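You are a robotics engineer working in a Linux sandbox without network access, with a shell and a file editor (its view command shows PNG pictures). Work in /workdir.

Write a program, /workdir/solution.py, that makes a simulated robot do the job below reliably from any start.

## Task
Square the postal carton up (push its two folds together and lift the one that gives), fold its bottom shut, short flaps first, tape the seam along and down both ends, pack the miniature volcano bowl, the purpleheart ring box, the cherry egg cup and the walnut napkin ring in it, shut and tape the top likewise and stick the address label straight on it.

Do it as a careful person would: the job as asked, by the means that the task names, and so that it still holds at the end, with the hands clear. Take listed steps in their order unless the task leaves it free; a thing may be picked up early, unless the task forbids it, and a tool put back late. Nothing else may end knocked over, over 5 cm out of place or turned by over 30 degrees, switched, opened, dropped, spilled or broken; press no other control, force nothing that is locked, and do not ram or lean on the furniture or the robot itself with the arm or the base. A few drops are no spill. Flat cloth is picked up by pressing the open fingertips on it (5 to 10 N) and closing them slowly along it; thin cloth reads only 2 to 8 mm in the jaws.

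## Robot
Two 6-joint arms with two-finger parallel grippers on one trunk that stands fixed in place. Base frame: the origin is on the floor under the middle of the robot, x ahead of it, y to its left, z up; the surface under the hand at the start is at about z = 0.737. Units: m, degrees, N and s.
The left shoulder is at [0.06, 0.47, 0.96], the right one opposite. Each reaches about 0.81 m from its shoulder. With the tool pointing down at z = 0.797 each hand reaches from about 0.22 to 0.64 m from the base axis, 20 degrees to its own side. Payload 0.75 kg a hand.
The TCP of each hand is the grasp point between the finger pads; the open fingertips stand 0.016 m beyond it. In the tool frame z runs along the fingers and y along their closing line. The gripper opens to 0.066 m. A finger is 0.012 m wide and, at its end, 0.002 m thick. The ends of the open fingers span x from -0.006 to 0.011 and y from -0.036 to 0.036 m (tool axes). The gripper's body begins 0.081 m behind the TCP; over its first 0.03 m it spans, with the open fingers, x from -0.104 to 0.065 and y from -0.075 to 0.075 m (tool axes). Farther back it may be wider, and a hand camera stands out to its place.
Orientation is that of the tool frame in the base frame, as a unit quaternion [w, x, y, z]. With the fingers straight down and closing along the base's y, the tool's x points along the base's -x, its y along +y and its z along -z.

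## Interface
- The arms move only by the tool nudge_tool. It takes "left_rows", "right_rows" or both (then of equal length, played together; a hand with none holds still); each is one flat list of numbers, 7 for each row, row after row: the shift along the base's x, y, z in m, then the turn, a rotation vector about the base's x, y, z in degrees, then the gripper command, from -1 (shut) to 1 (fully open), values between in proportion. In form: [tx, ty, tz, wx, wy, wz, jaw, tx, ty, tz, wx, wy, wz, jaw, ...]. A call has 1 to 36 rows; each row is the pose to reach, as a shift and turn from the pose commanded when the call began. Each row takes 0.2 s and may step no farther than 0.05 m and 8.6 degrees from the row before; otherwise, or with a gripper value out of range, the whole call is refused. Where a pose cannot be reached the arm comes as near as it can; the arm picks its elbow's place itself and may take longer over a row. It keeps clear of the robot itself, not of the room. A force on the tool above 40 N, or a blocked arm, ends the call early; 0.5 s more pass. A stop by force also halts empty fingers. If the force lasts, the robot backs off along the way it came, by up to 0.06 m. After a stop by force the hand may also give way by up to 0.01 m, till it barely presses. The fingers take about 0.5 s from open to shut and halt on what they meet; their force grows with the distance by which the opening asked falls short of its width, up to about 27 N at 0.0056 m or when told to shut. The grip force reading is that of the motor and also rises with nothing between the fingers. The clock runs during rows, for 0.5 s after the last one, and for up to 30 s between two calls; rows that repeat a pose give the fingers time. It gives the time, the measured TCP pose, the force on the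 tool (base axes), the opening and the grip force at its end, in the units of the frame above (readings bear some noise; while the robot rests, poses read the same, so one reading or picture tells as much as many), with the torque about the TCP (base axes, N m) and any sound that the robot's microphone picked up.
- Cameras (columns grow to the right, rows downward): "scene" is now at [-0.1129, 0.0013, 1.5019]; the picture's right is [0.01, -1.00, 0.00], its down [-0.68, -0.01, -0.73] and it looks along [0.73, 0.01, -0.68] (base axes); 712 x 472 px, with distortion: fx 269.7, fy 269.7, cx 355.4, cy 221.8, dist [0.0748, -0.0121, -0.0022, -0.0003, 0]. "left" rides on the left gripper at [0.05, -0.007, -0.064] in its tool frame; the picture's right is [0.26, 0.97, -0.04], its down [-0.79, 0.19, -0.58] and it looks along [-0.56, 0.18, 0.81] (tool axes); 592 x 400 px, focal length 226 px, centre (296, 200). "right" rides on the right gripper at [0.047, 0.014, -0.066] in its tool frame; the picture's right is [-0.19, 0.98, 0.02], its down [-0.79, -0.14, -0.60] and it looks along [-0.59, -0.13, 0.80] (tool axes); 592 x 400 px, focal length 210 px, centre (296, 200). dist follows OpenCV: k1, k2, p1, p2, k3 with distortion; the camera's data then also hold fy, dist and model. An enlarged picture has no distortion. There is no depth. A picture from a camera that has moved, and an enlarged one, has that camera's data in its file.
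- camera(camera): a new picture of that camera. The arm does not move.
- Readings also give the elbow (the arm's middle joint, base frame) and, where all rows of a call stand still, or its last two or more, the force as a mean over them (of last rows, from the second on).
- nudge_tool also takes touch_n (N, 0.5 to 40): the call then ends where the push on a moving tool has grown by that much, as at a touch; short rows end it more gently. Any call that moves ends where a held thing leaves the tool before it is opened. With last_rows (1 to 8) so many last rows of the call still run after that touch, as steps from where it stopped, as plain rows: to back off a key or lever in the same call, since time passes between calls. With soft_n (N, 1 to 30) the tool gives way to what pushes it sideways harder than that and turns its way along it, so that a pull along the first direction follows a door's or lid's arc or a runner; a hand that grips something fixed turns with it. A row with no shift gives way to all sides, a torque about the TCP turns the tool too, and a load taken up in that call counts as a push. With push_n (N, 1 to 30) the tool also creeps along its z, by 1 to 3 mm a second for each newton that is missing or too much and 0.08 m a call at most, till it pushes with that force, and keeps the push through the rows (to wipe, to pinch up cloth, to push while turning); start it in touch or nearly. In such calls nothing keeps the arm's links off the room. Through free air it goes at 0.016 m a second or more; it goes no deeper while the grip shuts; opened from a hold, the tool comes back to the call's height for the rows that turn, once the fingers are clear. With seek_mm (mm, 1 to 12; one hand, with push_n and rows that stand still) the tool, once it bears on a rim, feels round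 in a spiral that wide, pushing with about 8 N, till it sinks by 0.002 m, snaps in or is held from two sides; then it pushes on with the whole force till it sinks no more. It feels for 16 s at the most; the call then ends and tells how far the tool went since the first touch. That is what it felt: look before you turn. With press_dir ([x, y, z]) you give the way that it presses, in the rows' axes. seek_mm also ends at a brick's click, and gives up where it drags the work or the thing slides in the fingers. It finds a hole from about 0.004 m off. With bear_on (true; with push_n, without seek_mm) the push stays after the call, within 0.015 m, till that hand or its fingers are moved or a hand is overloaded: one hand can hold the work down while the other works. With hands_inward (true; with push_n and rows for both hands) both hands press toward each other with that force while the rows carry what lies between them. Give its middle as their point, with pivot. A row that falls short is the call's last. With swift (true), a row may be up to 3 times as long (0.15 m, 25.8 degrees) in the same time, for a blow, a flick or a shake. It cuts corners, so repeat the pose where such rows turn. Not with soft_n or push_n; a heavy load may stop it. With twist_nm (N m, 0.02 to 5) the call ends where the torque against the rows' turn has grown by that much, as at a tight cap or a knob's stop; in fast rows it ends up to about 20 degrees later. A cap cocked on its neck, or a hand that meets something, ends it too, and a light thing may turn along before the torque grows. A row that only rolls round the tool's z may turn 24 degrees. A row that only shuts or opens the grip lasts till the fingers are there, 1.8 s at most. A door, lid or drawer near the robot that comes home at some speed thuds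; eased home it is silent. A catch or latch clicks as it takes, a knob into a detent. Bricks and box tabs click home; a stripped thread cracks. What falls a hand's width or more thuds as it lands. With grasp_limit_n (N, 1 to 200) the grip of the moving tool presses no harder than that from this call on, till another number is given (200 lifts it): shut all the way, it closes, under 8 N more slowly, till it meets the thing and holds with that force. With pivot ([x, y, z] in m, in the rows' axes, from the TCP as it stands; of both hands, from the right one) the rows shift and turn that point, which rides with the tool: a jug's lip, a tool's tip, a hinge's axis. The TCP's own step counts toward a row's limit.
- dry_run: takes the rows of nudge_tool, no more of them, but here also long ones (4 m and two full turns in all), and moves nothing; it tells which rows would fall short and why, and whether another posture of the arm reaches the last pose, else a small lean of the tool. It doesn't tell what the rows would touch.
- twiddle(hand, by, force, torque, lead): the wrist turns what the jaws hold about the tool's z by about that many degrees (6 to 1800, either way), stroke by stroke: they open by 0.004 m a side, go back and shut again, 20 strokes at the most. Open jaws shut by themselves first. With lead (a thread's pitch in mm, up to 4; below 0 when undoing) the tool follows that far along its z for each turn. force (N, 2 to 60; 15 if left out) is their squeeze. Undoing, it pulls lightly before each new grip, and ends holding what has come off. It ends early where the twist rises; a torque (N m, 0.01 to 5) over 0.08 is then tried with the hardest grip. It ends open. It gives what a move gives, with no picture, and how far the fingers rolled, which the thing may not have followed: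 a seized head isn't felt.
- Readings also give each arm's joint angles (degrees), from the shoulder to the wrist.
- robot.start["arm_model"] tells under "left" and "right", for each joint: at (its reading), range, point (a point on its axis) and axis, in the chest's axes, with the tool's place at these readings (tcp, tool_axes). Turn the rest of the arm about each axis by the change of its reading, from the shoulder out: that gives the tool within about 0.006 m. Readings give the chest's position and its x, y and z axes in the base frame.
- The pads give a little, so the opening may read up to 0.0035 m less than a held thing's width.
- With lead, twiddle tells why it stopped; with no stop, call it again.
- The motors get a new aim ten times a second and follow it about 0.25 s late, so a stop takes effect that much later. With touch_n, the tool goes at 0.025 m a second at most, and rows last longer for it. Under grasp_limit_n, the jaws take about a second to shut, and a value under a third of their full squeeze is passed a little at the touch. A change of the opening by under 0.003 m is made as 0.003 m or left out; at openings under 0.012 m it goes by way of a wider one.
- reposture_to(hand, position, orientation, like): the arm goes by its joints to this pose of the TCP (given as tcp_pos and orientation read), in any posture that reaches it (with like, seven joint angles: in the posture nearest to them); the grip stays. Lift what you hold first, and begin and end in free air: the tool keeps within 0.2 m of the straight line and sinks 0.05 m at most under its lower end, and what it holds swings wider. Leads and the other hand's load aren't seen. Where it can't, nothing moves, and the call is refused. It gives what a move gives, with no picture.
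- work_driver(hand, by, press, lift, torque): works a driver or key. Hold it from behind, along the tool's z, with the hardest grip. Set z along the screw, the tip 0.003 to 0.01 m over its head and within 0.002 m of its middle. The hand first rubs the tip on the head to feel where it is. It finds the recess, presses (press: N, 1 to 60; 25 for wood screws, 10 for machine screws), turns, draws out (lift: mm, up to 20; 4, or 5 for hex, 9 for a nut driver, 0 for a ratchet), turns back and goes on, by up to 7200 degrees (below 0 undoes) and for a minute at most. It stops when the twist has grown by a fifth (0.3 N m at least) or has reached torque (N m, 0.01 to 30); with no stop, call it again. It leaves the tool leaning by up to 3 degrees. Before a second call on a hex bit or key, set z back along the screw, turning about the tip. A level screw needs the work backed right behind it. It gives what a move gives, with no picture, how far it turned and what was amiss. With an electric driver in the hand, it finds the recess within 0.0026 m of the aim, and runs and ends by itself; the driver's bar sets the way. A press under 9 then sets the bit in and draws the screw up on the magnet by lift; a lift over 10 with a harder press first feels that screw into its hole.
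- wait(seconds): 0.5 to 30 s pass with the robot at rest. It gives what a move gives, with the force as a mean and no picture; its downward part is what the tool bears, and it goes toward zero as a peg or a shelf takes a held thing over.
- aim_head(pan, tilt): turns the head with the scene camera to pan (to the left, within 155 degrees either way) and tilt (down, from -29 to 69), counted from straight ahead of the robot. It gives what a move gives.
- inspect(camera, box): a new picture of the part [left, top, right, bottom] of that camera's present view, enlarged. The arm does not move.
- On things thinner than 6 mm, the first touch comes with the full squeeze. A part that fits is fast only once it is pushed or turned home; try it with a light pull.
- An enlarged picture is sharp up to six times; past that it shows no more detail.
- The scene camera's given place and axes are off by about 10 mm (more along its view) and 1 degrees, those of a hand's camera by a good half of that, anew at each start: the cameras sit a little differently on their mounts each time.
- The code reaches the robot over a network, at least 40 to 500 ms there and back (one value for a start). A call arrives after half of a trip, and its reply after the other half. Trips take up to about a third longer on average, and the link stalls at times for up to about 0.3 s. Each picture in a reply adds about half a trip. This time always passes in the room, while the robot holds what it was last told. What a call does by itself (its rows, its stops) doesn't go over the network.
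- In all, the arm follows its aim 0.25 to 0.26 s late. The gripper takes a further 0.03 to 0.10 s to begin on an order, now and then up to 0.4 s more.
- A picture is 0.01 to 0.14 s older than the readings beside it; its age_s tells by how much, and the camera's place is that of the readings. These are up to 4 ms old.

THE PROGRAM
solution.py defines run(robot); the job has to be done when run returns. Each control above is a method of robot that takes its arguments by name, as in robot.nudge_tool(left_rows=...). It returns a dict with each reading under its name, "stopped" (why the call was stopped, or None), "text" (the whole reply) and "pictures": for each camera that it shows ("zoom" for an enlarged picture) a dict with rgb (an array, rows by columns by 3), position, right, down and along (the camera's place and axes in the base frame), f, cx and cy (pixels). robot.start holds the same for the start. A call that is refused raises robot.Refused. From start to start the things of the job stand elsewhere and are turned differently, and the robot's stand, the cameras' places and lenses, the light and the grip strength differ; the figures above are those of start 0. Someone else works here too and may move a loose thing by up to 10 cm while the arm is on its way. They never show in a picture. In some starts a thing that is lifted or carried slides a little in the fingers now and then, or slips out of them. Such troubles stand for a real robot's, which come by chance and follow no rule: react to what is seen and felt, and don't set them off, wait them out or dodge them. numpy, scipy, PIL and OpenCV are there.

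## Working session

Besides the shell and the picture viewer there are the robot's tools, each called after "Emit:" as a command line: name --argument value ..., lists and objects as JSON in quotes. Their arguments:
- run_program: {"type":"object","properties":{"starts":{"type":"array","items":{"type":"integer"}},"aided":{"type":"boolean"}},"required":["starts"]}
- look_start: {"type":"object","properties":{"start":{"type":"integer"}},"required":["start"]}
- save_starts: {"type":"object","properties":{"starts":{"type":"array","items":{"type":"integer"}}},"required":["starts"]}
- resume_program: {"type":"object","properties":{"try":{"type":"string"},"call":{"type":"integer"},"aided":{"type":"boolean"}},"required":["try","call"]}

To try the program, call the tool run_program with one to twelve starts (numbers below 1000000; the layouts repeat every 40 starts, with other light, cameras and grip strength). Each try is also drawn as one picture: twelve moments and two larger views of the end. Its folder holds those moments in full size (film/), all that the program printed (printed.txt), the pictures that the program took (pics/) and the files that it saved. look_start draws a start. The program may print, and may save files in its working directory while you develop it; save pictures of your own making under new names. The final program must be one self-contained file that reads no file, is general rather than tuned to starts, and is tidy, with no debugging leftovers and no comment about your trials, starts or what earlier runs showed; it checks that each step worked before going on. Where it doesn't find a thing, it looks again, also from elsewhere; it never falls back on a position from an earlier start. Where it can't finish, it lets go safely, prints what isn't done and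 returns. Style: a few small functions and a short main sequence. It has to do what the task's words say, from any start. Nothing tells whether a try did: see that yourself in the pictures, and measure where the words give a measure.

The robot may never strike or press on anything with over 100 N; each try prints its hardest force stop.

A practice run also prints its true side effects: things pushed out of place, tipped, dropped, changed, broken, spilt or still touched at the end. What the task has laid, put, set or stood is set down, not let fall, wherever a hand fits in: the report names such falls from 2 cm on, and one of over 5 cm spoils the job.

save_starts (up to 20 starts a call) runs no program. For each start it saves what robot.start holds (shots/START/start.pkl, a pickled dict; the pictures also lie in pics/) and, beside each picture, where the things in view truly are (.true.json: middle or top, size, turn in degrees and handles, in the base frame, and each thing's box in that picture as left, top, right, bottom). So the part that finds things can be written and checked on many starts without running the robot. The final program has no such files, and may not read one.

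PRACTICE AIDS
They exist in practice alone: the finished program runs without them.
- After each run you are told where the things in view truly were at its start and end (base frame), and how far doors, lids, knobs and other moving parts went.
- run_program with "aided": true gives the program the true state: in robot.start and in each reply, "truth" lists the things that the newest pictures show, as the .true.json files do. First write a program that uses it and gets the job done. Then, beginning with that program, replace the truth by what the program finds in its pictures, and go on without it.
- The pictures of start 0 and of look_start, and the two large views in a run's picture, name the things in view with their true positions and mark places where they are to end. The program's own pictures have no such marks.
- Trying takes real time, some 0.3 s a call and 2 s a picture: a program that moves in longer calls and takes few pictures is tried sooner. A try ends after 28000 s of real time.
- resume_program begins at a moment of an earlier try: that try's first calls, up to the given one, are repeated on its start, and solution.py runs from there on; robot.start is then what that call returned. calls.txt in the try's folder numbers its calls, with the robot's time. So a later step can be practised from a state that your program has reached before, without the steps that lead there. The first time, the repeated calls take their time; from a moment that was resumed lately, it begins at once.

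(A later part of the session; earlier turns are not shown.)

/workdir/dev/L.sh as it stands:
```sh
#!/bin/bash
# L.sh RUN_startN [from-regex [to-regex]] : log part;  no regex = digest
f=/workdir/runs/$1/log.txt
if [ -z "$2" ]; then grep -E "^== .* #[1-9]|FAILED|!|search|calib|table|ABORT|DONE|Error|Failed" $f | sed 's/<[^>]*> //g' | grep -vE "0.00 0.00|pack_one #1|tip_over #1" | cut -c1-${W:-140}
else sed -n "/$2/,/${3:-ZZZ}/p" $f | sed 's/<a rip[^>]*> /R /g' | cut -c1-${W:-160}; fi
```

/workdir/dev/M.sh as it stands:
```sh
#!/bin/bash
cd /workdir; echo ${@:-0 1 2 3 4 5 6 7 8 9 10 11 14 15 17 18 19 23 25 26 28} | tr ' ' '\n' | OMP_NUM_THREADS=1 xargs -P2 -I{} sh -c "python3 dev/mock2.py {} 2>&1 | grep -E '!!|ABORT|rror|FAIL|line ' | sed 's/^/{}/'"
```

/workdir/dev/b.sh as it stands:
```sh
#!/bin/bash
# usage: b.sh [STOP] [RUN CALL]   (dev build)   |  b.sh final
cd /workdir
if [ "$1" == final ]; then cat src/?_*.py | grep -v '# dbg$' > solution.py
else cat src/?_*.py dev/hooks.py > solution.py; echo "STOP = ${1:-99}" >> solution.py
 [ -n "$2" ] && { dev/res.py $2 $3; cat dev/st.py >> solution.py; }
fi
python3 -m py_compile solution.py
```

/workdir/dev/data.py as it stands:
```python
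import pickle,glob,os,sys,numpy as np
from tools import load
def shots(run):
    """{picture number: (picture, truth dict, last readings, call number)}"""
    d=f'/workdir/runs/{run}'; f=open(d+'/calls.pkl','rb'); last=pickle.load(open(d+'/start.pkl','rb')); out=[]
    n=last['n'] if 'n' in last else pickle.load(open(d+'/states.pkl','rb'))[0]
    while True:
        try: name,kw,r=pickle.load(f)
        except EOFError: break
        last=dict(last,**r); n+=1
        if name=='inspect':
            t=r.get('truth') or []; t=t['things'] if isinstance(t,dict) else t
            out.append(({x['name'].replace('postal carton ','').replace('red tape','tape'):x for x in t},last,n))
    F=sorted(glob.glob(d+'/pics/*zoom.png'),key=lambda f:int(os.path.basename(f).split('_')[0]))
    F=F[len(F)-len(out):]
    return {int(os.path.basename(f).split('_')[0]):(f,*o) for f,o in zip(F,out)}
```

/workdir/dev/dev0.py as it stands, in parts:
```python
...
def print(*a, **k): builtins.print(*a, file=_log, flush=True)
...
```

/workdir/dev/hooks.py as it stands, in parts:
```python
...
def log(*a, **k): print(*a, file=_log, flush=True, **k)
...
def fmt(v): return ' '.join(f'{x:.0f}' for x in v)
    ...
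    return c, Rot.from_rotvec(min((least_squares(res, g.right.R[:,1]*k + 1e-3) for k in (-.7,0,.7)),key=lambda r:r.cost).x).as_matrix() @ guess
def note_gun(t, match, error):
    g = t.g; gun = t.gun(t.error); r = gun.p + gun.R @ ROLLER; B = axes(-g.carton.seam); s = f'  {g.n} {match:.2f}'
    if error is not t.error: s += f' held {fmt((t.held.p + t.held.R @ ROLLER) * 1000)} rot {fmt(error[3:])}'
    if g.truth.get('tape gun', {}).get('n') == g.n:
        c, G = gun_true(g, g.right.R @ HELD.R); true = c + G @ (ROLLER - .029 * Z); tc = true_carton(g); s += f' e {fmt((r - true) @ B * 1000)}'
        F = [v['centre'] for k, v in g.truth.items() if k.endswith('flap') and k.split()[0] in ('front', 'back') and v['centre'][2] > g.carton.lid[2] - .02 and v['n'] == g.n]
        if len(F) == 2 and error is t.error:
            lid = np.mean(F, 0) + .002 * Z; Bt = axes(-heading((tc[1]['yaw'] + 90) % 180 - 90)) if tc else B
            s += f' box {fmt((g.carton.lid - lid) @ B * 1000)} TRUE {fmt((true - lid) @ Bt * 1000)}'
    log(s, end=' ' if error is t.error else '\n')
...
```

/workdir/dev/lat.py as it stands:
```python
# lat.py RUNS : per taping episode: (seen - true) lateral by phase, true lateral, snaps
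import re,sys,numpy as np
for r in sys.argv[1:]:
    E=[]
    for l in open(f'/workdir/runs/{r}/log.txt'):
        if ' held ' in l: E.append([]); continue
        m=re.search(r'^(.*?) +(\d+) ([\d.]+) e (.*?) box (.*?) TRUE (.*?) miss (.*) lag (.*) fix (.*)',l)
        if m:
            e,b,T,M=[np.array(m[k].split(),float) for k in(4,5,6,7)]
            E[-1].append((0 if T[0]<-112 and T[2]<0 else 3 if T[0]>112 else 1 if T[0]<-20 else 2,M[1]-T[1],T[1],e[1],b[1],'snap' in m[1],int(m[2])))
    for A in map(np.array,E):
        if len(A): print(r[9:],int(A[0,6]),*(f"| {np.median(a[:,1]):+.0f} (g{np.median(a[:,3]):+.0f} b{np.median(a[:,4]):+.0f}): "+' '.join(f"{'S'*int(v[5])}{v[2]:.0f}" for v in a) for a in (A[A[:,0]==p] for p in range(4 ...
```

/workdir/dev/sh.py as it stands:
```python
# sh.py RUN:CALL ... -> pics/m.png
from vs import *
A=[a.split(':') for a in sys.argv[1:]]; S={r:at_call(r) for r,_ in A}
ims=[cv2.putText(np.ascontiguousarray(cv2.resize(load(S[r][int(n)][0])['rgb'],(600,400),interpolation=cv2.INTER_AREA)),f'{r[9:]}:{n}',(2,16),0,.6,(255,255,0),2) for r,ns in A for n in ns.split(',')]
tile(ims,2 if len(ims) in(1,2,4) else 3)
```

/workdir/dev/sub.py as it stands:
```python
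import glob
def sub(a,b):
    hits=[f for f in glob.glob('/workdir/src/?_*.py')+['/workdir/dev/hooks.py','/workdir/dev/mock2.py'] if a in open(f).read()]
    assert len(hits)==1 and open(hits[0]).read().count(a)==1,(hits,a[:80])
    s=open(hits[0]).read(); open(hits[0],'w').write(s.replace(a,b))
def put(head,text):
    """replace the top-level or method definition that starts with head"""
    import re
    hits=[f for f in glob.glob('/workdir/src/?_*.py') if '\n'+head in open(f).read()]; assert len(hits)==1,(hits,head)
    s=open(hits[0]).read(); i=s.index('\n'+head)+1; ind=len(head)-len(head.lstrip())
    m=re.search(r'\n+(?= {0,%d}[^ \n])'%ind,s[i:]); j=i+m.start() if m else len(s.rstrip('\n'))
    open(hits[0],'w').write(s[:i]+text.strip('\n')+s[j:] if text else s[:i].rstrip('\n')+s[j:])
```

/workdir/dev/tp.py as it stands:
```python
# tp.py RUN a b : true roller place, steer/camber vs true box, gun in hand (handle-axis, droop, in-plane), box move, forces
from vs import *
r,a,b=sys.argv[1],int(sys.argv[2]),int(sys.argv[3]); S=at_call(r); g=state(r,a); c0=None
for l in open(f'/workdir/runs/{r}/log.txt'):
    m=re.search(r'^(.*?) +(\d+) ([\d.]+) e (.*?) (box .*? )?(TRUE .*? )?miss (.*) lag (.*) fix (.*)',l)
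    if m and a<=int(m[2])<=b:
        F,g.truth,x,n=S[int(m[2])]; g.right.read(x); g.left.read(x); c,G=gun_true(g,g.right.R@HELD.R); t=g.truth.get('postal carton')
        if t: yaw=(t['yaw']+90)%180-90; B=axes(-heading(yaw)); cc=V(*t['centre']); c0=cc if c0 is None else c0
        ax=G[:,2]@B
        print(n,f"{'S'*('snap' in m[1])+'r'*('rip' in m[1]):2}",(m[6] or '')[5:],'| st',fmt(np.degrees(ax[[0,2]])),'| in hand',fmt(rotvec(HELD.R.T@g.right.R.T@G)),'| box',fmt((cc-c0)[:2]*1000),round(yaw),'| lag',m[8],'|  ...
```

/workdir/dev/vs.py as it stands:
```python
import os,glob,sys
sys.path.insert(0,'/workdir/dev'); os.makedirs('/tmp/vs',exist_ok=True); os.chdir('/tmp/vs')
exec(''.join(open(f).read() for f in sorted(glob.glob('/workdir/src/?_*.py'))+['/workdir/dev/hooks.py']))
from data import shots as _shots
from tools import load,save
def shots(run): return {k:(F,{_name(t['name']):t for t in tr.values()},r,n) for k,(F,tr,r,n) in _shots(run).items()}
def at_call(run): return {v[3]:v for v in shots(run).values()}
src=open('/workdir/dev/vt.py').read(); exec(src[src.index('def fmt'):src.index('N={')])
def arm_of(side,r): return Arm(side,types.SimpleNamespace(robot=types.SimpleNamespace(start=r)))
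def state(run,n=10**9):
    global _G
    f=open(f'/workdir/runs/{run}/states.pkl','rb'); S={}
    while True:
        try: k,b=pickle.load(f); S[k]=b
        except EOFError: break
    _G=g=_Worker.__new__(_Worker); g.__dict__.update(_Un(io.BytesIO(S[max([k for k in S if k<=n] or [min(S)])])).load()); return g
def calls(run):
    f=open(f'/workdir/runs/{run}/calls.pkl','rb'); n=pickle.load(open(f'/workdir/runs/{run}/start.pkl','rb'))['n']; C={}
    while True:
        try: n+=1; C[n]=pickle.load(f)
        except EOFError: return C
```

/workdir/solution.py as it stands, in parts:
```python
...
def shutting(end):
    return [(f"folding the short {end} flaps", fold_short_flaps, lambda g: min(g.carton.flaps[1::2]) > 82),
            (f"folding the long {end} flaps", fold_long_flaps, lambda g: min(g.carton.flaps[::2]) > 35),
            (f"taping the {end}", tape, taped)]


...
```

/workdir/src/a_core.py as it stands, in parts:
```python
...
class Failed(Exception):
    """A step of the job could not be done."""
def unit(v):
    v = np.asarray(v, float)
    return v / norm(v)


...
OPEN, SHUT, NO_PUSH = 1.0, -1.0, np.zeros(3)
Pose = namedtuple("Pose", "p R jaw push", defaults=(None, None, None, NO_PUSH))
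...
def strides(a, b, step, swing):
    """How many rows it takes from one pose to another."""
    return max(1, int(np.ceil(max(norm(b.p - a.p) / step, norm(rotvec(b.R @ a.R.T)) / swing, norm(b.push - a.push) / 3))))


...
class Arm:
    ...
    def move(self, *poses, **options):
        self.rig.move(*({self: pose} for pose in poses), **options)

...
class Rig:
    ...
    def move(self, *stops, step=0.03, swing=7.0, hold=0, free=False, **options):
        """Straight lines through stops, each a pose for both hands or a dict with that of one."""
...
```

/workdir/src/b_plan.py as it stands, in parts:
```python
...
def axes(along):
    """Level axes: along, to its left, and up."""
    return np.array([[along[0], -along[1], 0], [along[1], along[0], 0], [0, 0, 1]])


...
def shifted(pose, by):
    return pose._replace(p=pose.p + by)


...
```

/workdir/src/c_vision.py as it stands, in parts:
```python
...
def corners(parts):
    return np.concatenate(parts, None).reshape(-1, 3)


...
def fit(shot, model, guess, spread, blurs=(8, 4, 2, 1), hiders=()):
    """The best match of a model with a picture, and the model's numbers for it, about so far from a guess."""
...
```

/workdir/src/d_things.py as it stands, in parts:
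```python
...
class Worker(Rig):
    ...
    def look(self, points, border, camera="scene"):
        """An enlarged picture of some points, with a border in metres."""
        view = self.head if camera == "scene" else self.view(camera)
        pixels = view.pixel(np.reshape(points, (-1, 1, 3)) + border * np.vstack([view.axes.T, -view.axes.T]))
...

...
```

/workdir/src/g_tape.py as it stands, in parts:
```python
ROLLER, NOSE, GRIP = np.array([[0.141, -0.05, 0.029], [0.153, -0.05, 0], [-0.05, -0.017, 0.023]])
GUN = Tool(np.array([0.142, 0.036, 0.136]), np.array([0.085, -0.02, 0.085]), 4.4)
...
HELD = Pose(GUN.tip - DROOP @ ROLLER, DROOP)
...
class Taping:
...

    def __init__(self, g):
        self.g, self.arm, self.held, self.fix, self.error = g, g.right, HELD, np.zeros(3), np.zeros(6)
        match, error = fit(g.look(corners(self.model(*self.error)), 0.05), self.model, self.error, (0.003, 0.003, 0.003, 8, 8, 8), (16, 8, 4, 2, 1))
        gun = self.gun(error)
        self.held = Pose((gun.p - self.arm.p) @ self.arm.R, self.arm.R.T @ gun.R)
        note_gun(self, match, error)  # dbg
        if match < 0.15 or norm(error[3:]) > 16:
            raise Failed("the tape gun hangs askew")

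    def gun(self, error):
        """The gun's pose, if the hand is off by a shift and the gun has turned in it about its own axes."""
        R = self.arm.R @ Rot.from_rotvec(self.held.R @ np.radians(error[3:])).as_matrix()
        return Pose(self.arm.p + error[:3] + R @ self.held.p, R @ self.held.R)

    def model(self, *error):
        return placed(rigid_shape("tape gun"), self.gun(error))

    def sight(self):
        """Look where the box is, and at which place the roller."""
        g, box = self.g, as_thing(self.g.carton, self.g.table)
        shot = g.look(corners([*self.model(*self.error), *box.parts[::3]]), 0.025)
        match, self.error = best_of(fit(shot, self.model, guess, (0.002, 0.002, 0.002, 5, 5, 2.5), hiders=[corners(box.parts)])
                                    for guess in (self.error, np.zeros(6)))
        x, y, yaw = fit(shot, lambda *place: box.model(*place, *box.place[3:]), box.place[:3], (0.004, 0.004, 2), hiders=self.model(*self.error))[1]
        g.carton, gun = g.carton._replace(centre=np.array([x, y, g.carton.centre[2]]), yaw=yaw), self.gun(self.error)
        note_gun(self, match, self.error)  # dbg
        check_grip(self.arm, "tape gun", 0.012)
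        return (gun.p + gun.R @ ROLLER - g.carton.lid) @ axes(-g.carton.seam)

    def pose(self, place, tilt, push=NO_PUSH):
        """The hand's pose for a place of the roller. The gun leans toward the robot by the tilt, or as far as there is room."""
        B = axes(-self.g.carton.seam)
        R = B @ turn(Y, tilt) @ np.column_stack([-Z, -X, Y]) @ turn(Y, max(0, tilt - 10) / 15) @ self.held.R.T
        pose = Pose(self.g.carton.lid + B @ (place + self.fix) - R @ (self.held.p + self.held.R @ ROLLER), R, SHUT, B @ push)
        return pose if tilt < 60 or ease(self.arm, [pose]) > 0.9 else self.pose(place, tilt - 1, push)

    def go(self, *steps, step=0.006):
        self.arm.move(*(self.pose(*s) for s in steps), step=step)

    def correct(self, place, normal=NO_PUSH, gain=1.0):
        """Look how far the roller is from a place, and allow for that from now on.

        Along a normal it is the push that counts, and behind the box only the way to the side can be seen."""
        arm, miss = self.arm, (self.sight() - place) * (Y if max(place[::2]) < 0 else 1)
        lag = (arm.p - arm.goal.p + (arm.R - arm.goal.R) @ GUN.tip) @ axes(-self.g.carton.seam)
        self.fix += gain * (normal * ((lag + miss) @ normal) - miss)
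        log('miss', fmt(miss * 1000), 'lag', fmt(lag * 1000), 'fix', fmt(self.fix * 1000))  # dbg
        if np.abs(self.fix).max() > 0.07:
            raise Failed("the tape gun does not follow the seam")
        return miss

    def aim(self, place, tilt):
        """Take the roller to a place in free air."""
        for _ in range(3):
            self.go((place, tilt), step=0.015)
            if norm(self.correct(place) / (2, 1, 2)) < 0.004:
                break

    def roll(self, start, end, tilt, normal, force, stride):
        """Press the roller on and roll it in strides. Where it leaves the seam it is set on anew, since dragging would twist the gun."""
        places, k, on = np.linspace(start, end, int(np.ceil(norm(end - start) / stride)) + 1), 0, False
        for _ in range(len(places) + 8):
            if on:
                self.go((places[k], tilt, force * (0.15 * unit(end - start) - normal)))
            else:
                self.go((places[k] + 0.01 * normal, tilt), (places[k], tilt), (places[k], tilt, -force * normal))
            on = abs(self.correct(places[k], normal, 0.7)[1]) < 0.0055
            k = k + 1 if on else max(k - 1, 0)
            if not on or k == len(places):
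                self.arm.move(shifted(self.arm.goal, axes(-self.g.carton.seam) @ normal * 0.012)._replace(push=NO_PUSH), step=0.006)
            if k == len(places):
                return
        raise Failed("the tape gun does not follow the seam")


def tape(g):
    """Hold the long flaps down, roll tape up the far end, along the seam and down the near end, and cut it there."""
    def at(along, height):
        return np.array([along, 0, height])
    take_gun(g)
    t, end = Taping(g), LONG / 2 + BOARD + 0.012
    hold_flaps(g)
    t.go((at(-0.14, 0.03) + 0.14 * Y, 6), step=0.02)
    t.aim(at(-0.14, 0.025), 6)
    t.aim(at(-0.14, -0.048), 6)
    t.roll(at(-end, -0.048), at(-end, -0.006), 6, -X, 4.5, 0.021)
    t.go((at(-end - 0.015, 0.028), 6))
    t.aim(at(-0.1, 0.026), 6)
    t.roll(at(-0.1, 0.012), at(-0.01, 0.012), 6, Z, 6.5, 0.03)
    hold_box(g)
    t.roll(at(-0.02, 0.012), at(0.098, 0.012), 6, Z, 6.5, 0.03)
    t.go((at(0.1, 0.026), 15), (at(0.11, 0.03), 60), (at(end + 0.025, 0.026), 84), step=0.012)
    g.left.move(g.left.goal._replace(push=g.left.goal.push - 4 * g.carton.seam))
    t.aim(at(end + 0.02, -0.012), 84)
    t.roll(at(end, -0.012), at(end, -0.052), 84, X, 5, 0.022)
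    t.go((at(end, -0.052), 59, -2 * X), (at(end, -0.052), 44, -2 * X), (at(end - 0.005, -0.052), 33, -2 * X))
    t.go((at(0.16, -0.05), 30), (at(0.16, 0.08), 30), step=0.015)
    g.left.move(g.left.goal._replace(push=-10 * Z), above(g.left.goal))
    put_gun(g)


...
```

```bash
cd /workdir; dev/L.sh 085_start2; cd dev; python3 tp.py 085_start2 270 400 | cut -c1-110; W=110 ./L.sh 085_start2 "gun back"
```

```text
  search carton 0.26 0.42
== 6 run #1 call 386 t 773 cpu 27
DONE
280    -138 -5 30  | st 3 -2 | in hand 2 -3 1 | box 0 0 -18 | lag -2 -1 7 | F 7 8 -9 g22
282    -137 -3 -53  | st 2 -1 | in hand 2 -3 1 | box 0 0 -18 | lag -1 3 3 | F -0 -0 -1 g22
284    -121 -11 -59  | st 5 -2 | in hand 2 -2 7 | box 0 0 -18 | lag 15 -3 -1 | F -11 -5 -3 g23
286 r  -120 -9 -32  | st 6 -3 | in hand 2 -2 7 | box 0 0 -18 | lag 6 -5 5 | F -5 1 -8 g23
288 r  -119 -6 -11  | st 6 -3 | in hand 1 -2 7 | box 0 0 -18 | lag 3 -5 5 | F -6 -0 -8 g23
292    -80 1 20  | st 4 -1 | in hand 3 -3 2 | box -1 -2 -18 | lag -1 3 4 | F -6 -6 1 g22
294    -98 -4 28  | st 4 -1 | in hand 3 -3 1 | box -1 -3 -18 | lag -3 -1 7 | F 7 6 -7 g22
296 r  -95 -1 13  | st 5 -0 | in hand 4 -5 0 | box -2 -6 -18 | lag -3 -1 5 | F -2 -3 8 g22
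298 r  -67 3 12  | st 6 -0 | in hand 5 -4 0 | box -2 -6 -18 | lag 3 1 1 | F -5 -4 6 g22
301 r  -98 2 13  | st 4 1 | in hand 4 -5 0 | box -3 -8 -18 | lag -1 2 0 | F 3 3 3 g22
303 r  -69 0 13  | st 6 1 | in hand 4 -5 -0 | box -3 -8 -18 | lag 4 2 -0 | F -6 -5 4 g22
305 r  -52 -1 13  | st 6 1 | in hand 4 -5 -0 | box -3 -8 -18 | lag 3 1 -0 | F -6 -5 4 g22
307 r  -29 -0 13  | st 6 1 | in hand 4 -5 -0 | box -3 -8 -18 | lag 3 3 -0 | F -5 -4 4 g22
309 r  -5 -2 13  | st 6 1 | in hand 4 -5 -0 | box -3 -8 -18 | lag 4 3 -0 | F -5 -5 4 g22
314    -20 -1 12  | st 5 1 | in hand 4 -5 -0 | box -1 -4 -18 | lag -0 1 -0 | F -0 1 5 g22
316 r  15 -1 13  | st 6 2 | in hand 4 -6 -0 | box -1 -4 -18 | lag 4 4 -0 | F -3 -4 4 g22
318 r  39 -1 13  | st 6 2 | in hand 4 -5 -0 | box -1 -4 -18 | lag 4 5 -0 | F -4 -4 4 g22
320 r  69 -3 13  | st 5 2 | in hand 3 -5 -1 | box -1 -4 -18 | lag 2 3 -0 | F -3 -4 3 g22
322 r  99 -2 13  | st 5 2 | in hand 3 -5 -0 | box -2 -4 -18 | lag 3 5 -0 | F -2 -6 3 g22
327    134 -0 -17  | st -2 -5 | in hand 5 -6 -2 | box -1 -4 -18 | lag 2 3 5 | F 0 0 -2 g22
329    140 -1 -12  | st -1 -5 | in hand 5 -7 -2 | box -1 -4 -18 | lag -0 1 9 | F -4 4 -2 g22
331    124 26 -33  | st 8 -8 | in hand 10 -14 -7 | box -1 -4 -18 | lag -8 8 11 | F 8 -5 -9 g23
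334 r  124 15 -23  | st 12 -10 | in hand 13 -18 -6 | box -1 -5 -18 | lag -5 5 9 | F 8 -3 -9 g23
337    124 13 -20  | st 14 -11 | in hand 14 -21 -7 | box -1 -5 -18 | lag -3 5 11 | F 8 -4 -8 g23
340    124 8 -21  | st 15 -11 | in hand 15 -21 -7 | box -1 -5 -18 | lag -2 5 9 | F 8 -5 -8 g23
343 r  125 6 -19  | st 16 -11 | in hand 15 -22 -8 | box -1 -5 -18 | lag -2 5 10 | F 9 -6 -8 g24
345 r  124 4 -41  | st 16 -11 | in hand 15 -22 -8 | box -1 -5 -18 | lag -2 3 7 | F 3 4 -0 g24
347    125 3 -61  | st 17 -11 | in hand 15 -23 -8 | box -1 -5 -18 | lag -2 3 5 | F 3 4 -2 g24
<snap>   358 gun back: 482 -387 761 yaw 50 tilt 0 z -1 57 tip 457 -446 157 | l -1 1 -1 F 1 -1 -2 g 53 | r -1 1
  360 carton 0.33 395 -110 -19 92 98 100 99 100 | e ? yaw 162 tilt 90 a -1 bb90
  361 carton 0.31 395 -110 -19 92 90 90 90 90 | e ? yaw 162 tilt 90 a -1 bb90
  covered 55 50 53 54 55 54 57 57 56 55 57 63
  covered 53 52 52 52 51 50 51 48 50 49 53 53
  covered 33 34 36 36 36 36 38 38 37 37 38 37
== 5 tip_over #0 call 366 t 720 cpu 17
  tip 130 -18
  368 carton 0.32 395 -110 -19 92 98 100 98 100 | e -3 -4 yaw 162 tilt 90 a 87 bb90 bf90 bl94 br93
  372 tipped: 414 -44 851 yaw 69 tilt 91 a 87 bb90 bf90 bl93 br92 | l 5 4 1 F -4 4 2 g 53 | r 1 -1 -0 F -2 -2 
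  search carton 0.26 0.42
  377 carton 0.26 381 -119 -18 89 0 0 0 -0 | e ? yaw -109 tilt 87 a -1 
== 5 tip_over #1 call 377 t 743 cpu 25
  tip 136 -8
  379 carton 0.25 381 -118 -18 90 0 0 0 -0 | e -5 -0 yaw -109 tilt 87 a 87 bb90 bf90 bl93 br91
  383 tipped: 427 -46 798 yaw -11 tilt 95 a 87 bb90 bf90 bl92 br90 | l 1 2 -1 F -1 2 2 g 53 | r 4 -5 0 F -1 -1
  386 carton 0.36 410 -127 -10 87 4 0 2 2 | e ? yaw -9 tilt 90 a -1 
== 6 run #1 call 386 t 773 cpu 27
DONE
```

```bash
cd /workdir/dev && cat > x3.py <<'EOF'
from vs import *
for run in ['083_start%d'%k for k in (0,1,2,5,14,23,28)]+['082_start3','082_start9']:
    C=calls(run); print(run,np.median([r['right_grip_force'] for _,_,r in C.values() if .02<r.get('right_finger_gap',0)<.0235 and r['right_grip_force']>12]))
C=calls('085_start2')
for n in list(range(279,284,2))+list(range(326,348)):
    r=C[n][2]
    if C[n][0]=='nudge_tool': R=Rot.from_quat(np.roll(r['right_orientation'],-1)).as_matrix(); print(n,fmt(np.array(r['right_moment'])@R,2),r['right_grip_force'],r['right_finger_gap'])
EOF
python3 x3.py
```

```text
083_start0 24.6
083_start1 31.9
083_start2 21.8
083_start5 25.1
083_start14 32.3
083_start23 31.95
083_start28 30.6
082_start3 21.8
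082_start9 22.9
279 -0.02 -0.12 0.06 22.5 0.0223
281 -0.13 0.05 0.13 22.1 0.0223
283 0.45 -0.02 -0.49 22.7 0.0226
326 -0.34 0.07 0.26 21.0 0.0217
328 -0.29 -0.07 0.38 21.3 0.0217
330 -0.27 0.15 0.66 22.9 0.0229
332 -0.23 -0.13 0.33 23.0 0.0229
333 -0.27 0.08 0.70 23.0 0.0229
335 -0.19 -0.07 0.32 22.7 0.0226
336 -0.19 0.13 0.80 23.0 0.0229
338 -0.17 -0.08 0.37 23.3 0.0229
339 -0.27 0.23 0.82 22.9 0.0232
341 -0.07 -0.07 0.31 23.2 0.0232
342 -0.27 0.22 0.74 22.9 0.0235
344 -0.38 0.10 0.46 23.0 0.0235
346 -0.47 0.24 0.48 23.1 0.0235
```

```bash
cd /workdir/dev && python3 - <<'EOF'
from sub import *
put("    def __init__(self, g):",'''
    def __init__(self, g):
        self.g, self.arm, self.held, self.error = g, g.right, HELD, np.zeros(6)
        match, self.error = fit(g.look(corners(self.model(*self.error)), 0.05), self.model, self.error, (0.003, 0.003, 0.003, 8, 8, 8), (16, 8, 4, 2, 1))
        note_gun(self, match, True)  # dbg
        if match < 0.15 or norm(self.error[3:]) > 20:
            raise Failed("the tape gun hangs askew")
        self.adopt()

    def adopt(self):
        """Take the way in which the gun was last seen to sit in the hand as given."""
        gun, arm = self.gun(self.error), self.arm
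        self.held, self.error, self.fix = Pose((gun.p - arm.p) @ arm.R, arm.R.T @ gun.R), np.zeros(6), np.zeros(3)
        arm.tool = GUN._replace(tip=self.held.p + self.held.R @ ROLLER)
''')
sub("note_gun(self, match, self.error)","note_gun(self, match, False)")
sub("def note_gun(t, match, error):","def note_gun(t, match, first):")
sub("if error is not t.error: s += f' held {fmt((t.held.p + t.held.R @ ROLLER) * 1000)} rot {fmt(error[3:])}'","if first: s += f' held {fmt((r - t.arm.p) @ t.arm.R * 1000)} rot {fmt(t.error[3:])}'")
sub("and error is t.error:","and not first:")
sub("R @ (self.held.p + self.held.R @ ROLLER), R, SHUT","R @ self.arm.tool.tip, R, SHUT")
sub("(arm.R - arm.goal.R) @ GUN.tip","(arm.R - arm.goal.R) @ arm.tool.tip")
put("    def aim(self",'''
    def aim(self, place, tilt):
        """Take the roller to a place in free air."""
        for _ in range(3):
            if norm(self.error[3:]) > 9:
                log('  adopt', fmt(self.error[3:]))  # dbg
                self.adopt()
            self.go((place, tilt), step=0.015)
            if norm(self.correct(place, gain=0.8) / (2, 1, 2)) < 0.004:
                break
''')
put("    def roll(self",'''
    def roll(self, start, end, tilt, normal, force, stride):
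        """Press the roller on and roll it in strides. Where it leaves the seam it is set on anew, since dragging would twist the gun."""
        places, way, k, on = np.linspace(start, end, int(np.ceil(norm(end - start) / stride)) + 1), unit(end - start), 0, False
        for _ in range(len(places) + 8):
            if not on:
                self.aim(places[k] - 0.008 * way + 0.018 * normal, tilt)
                self.go((places[k] - 0.008 * way, tilt))
            self.go((places[k], tilt, force * (0.2 * way - normal)))
            on = abs(self.correct(places[k], normal, 0.7)[1]) < 0.006
            k = k + 1 if on else max(k - 1, 0)
            if not on or k == len(places):
                self.arm.move(shifted(self.arm.goal, axes(-self.g.carton.seam) @ normal * 0.012)._replace(push=NO_PUSH), step=0.006)
            if k == len(places):
                return
        raise Failed("the tape gun does not follow the seam")
''')
sub("""    t.aim(at(-0.14, -0.048), 6)
""","")
sub("""    t.aim(at(-0.1, 0.026), 6)
""","")
sub("""    t.aim(at(end + 0.02, -0.012), 84)
    t.roll(at(end, -0.012)""","""    t.roll(at(end, -0.014)""")
EOF
python3 sh.py 085_start2:362,386
```

```text
(no output)
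```

View /workdir/pics/m.png

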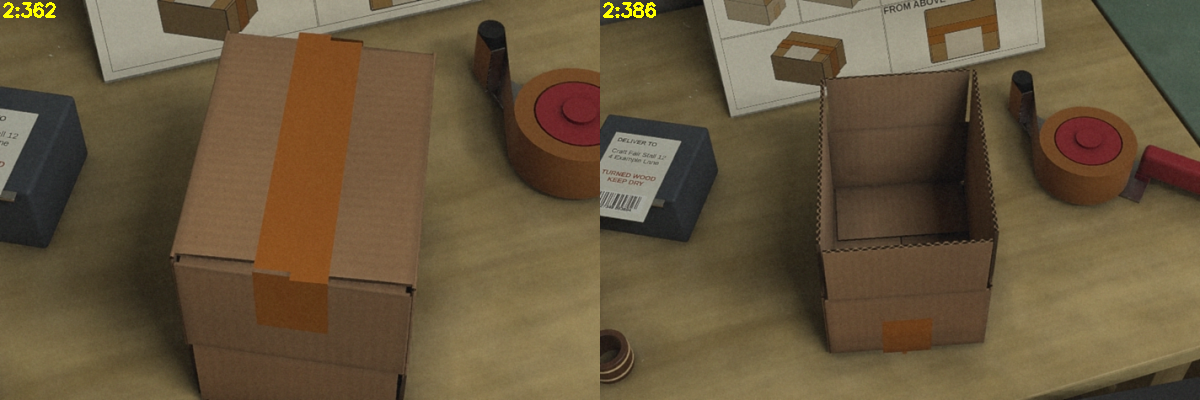

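```bash
cd /workdir/dev && python3 - <<'EOF'
from sub import *
sub("min(g.carton.flaps[1::2]) > 82","min(g.carton.flaps[1::2]) > 82 - 5 * g.attempt")
EOF
./M.sh 1 14; ./b.sh; echo "MAXTRY = 3" >> ../solution.py
```

```text
1ABORT , at(-0.01, 0.012), 6, Z, 6.5, 0.03)
1  File "/workdir/solution.py", line 1257, in __init__
1  File "/workdir/solution.py", line 1628, in note_gun
1NameError: name 'error' is not defined. Did you mean: 'OSError'?
1  !! near right tape gun -11 let_go:1481/put_gun:1214
14ABORT , at(-0.01, 0.012), 6, Z, 6.5, 0.03)
14  File "/workdir/solution.py", line 1257, in __init__
14  File "/workdir/solution.py", line 1628, in note_gun
14NameError: name 'error' is not defined. Did you mean: 'OSError'?
14  !! near right tape gun -11 let_go:1481/put_gun:1214
```

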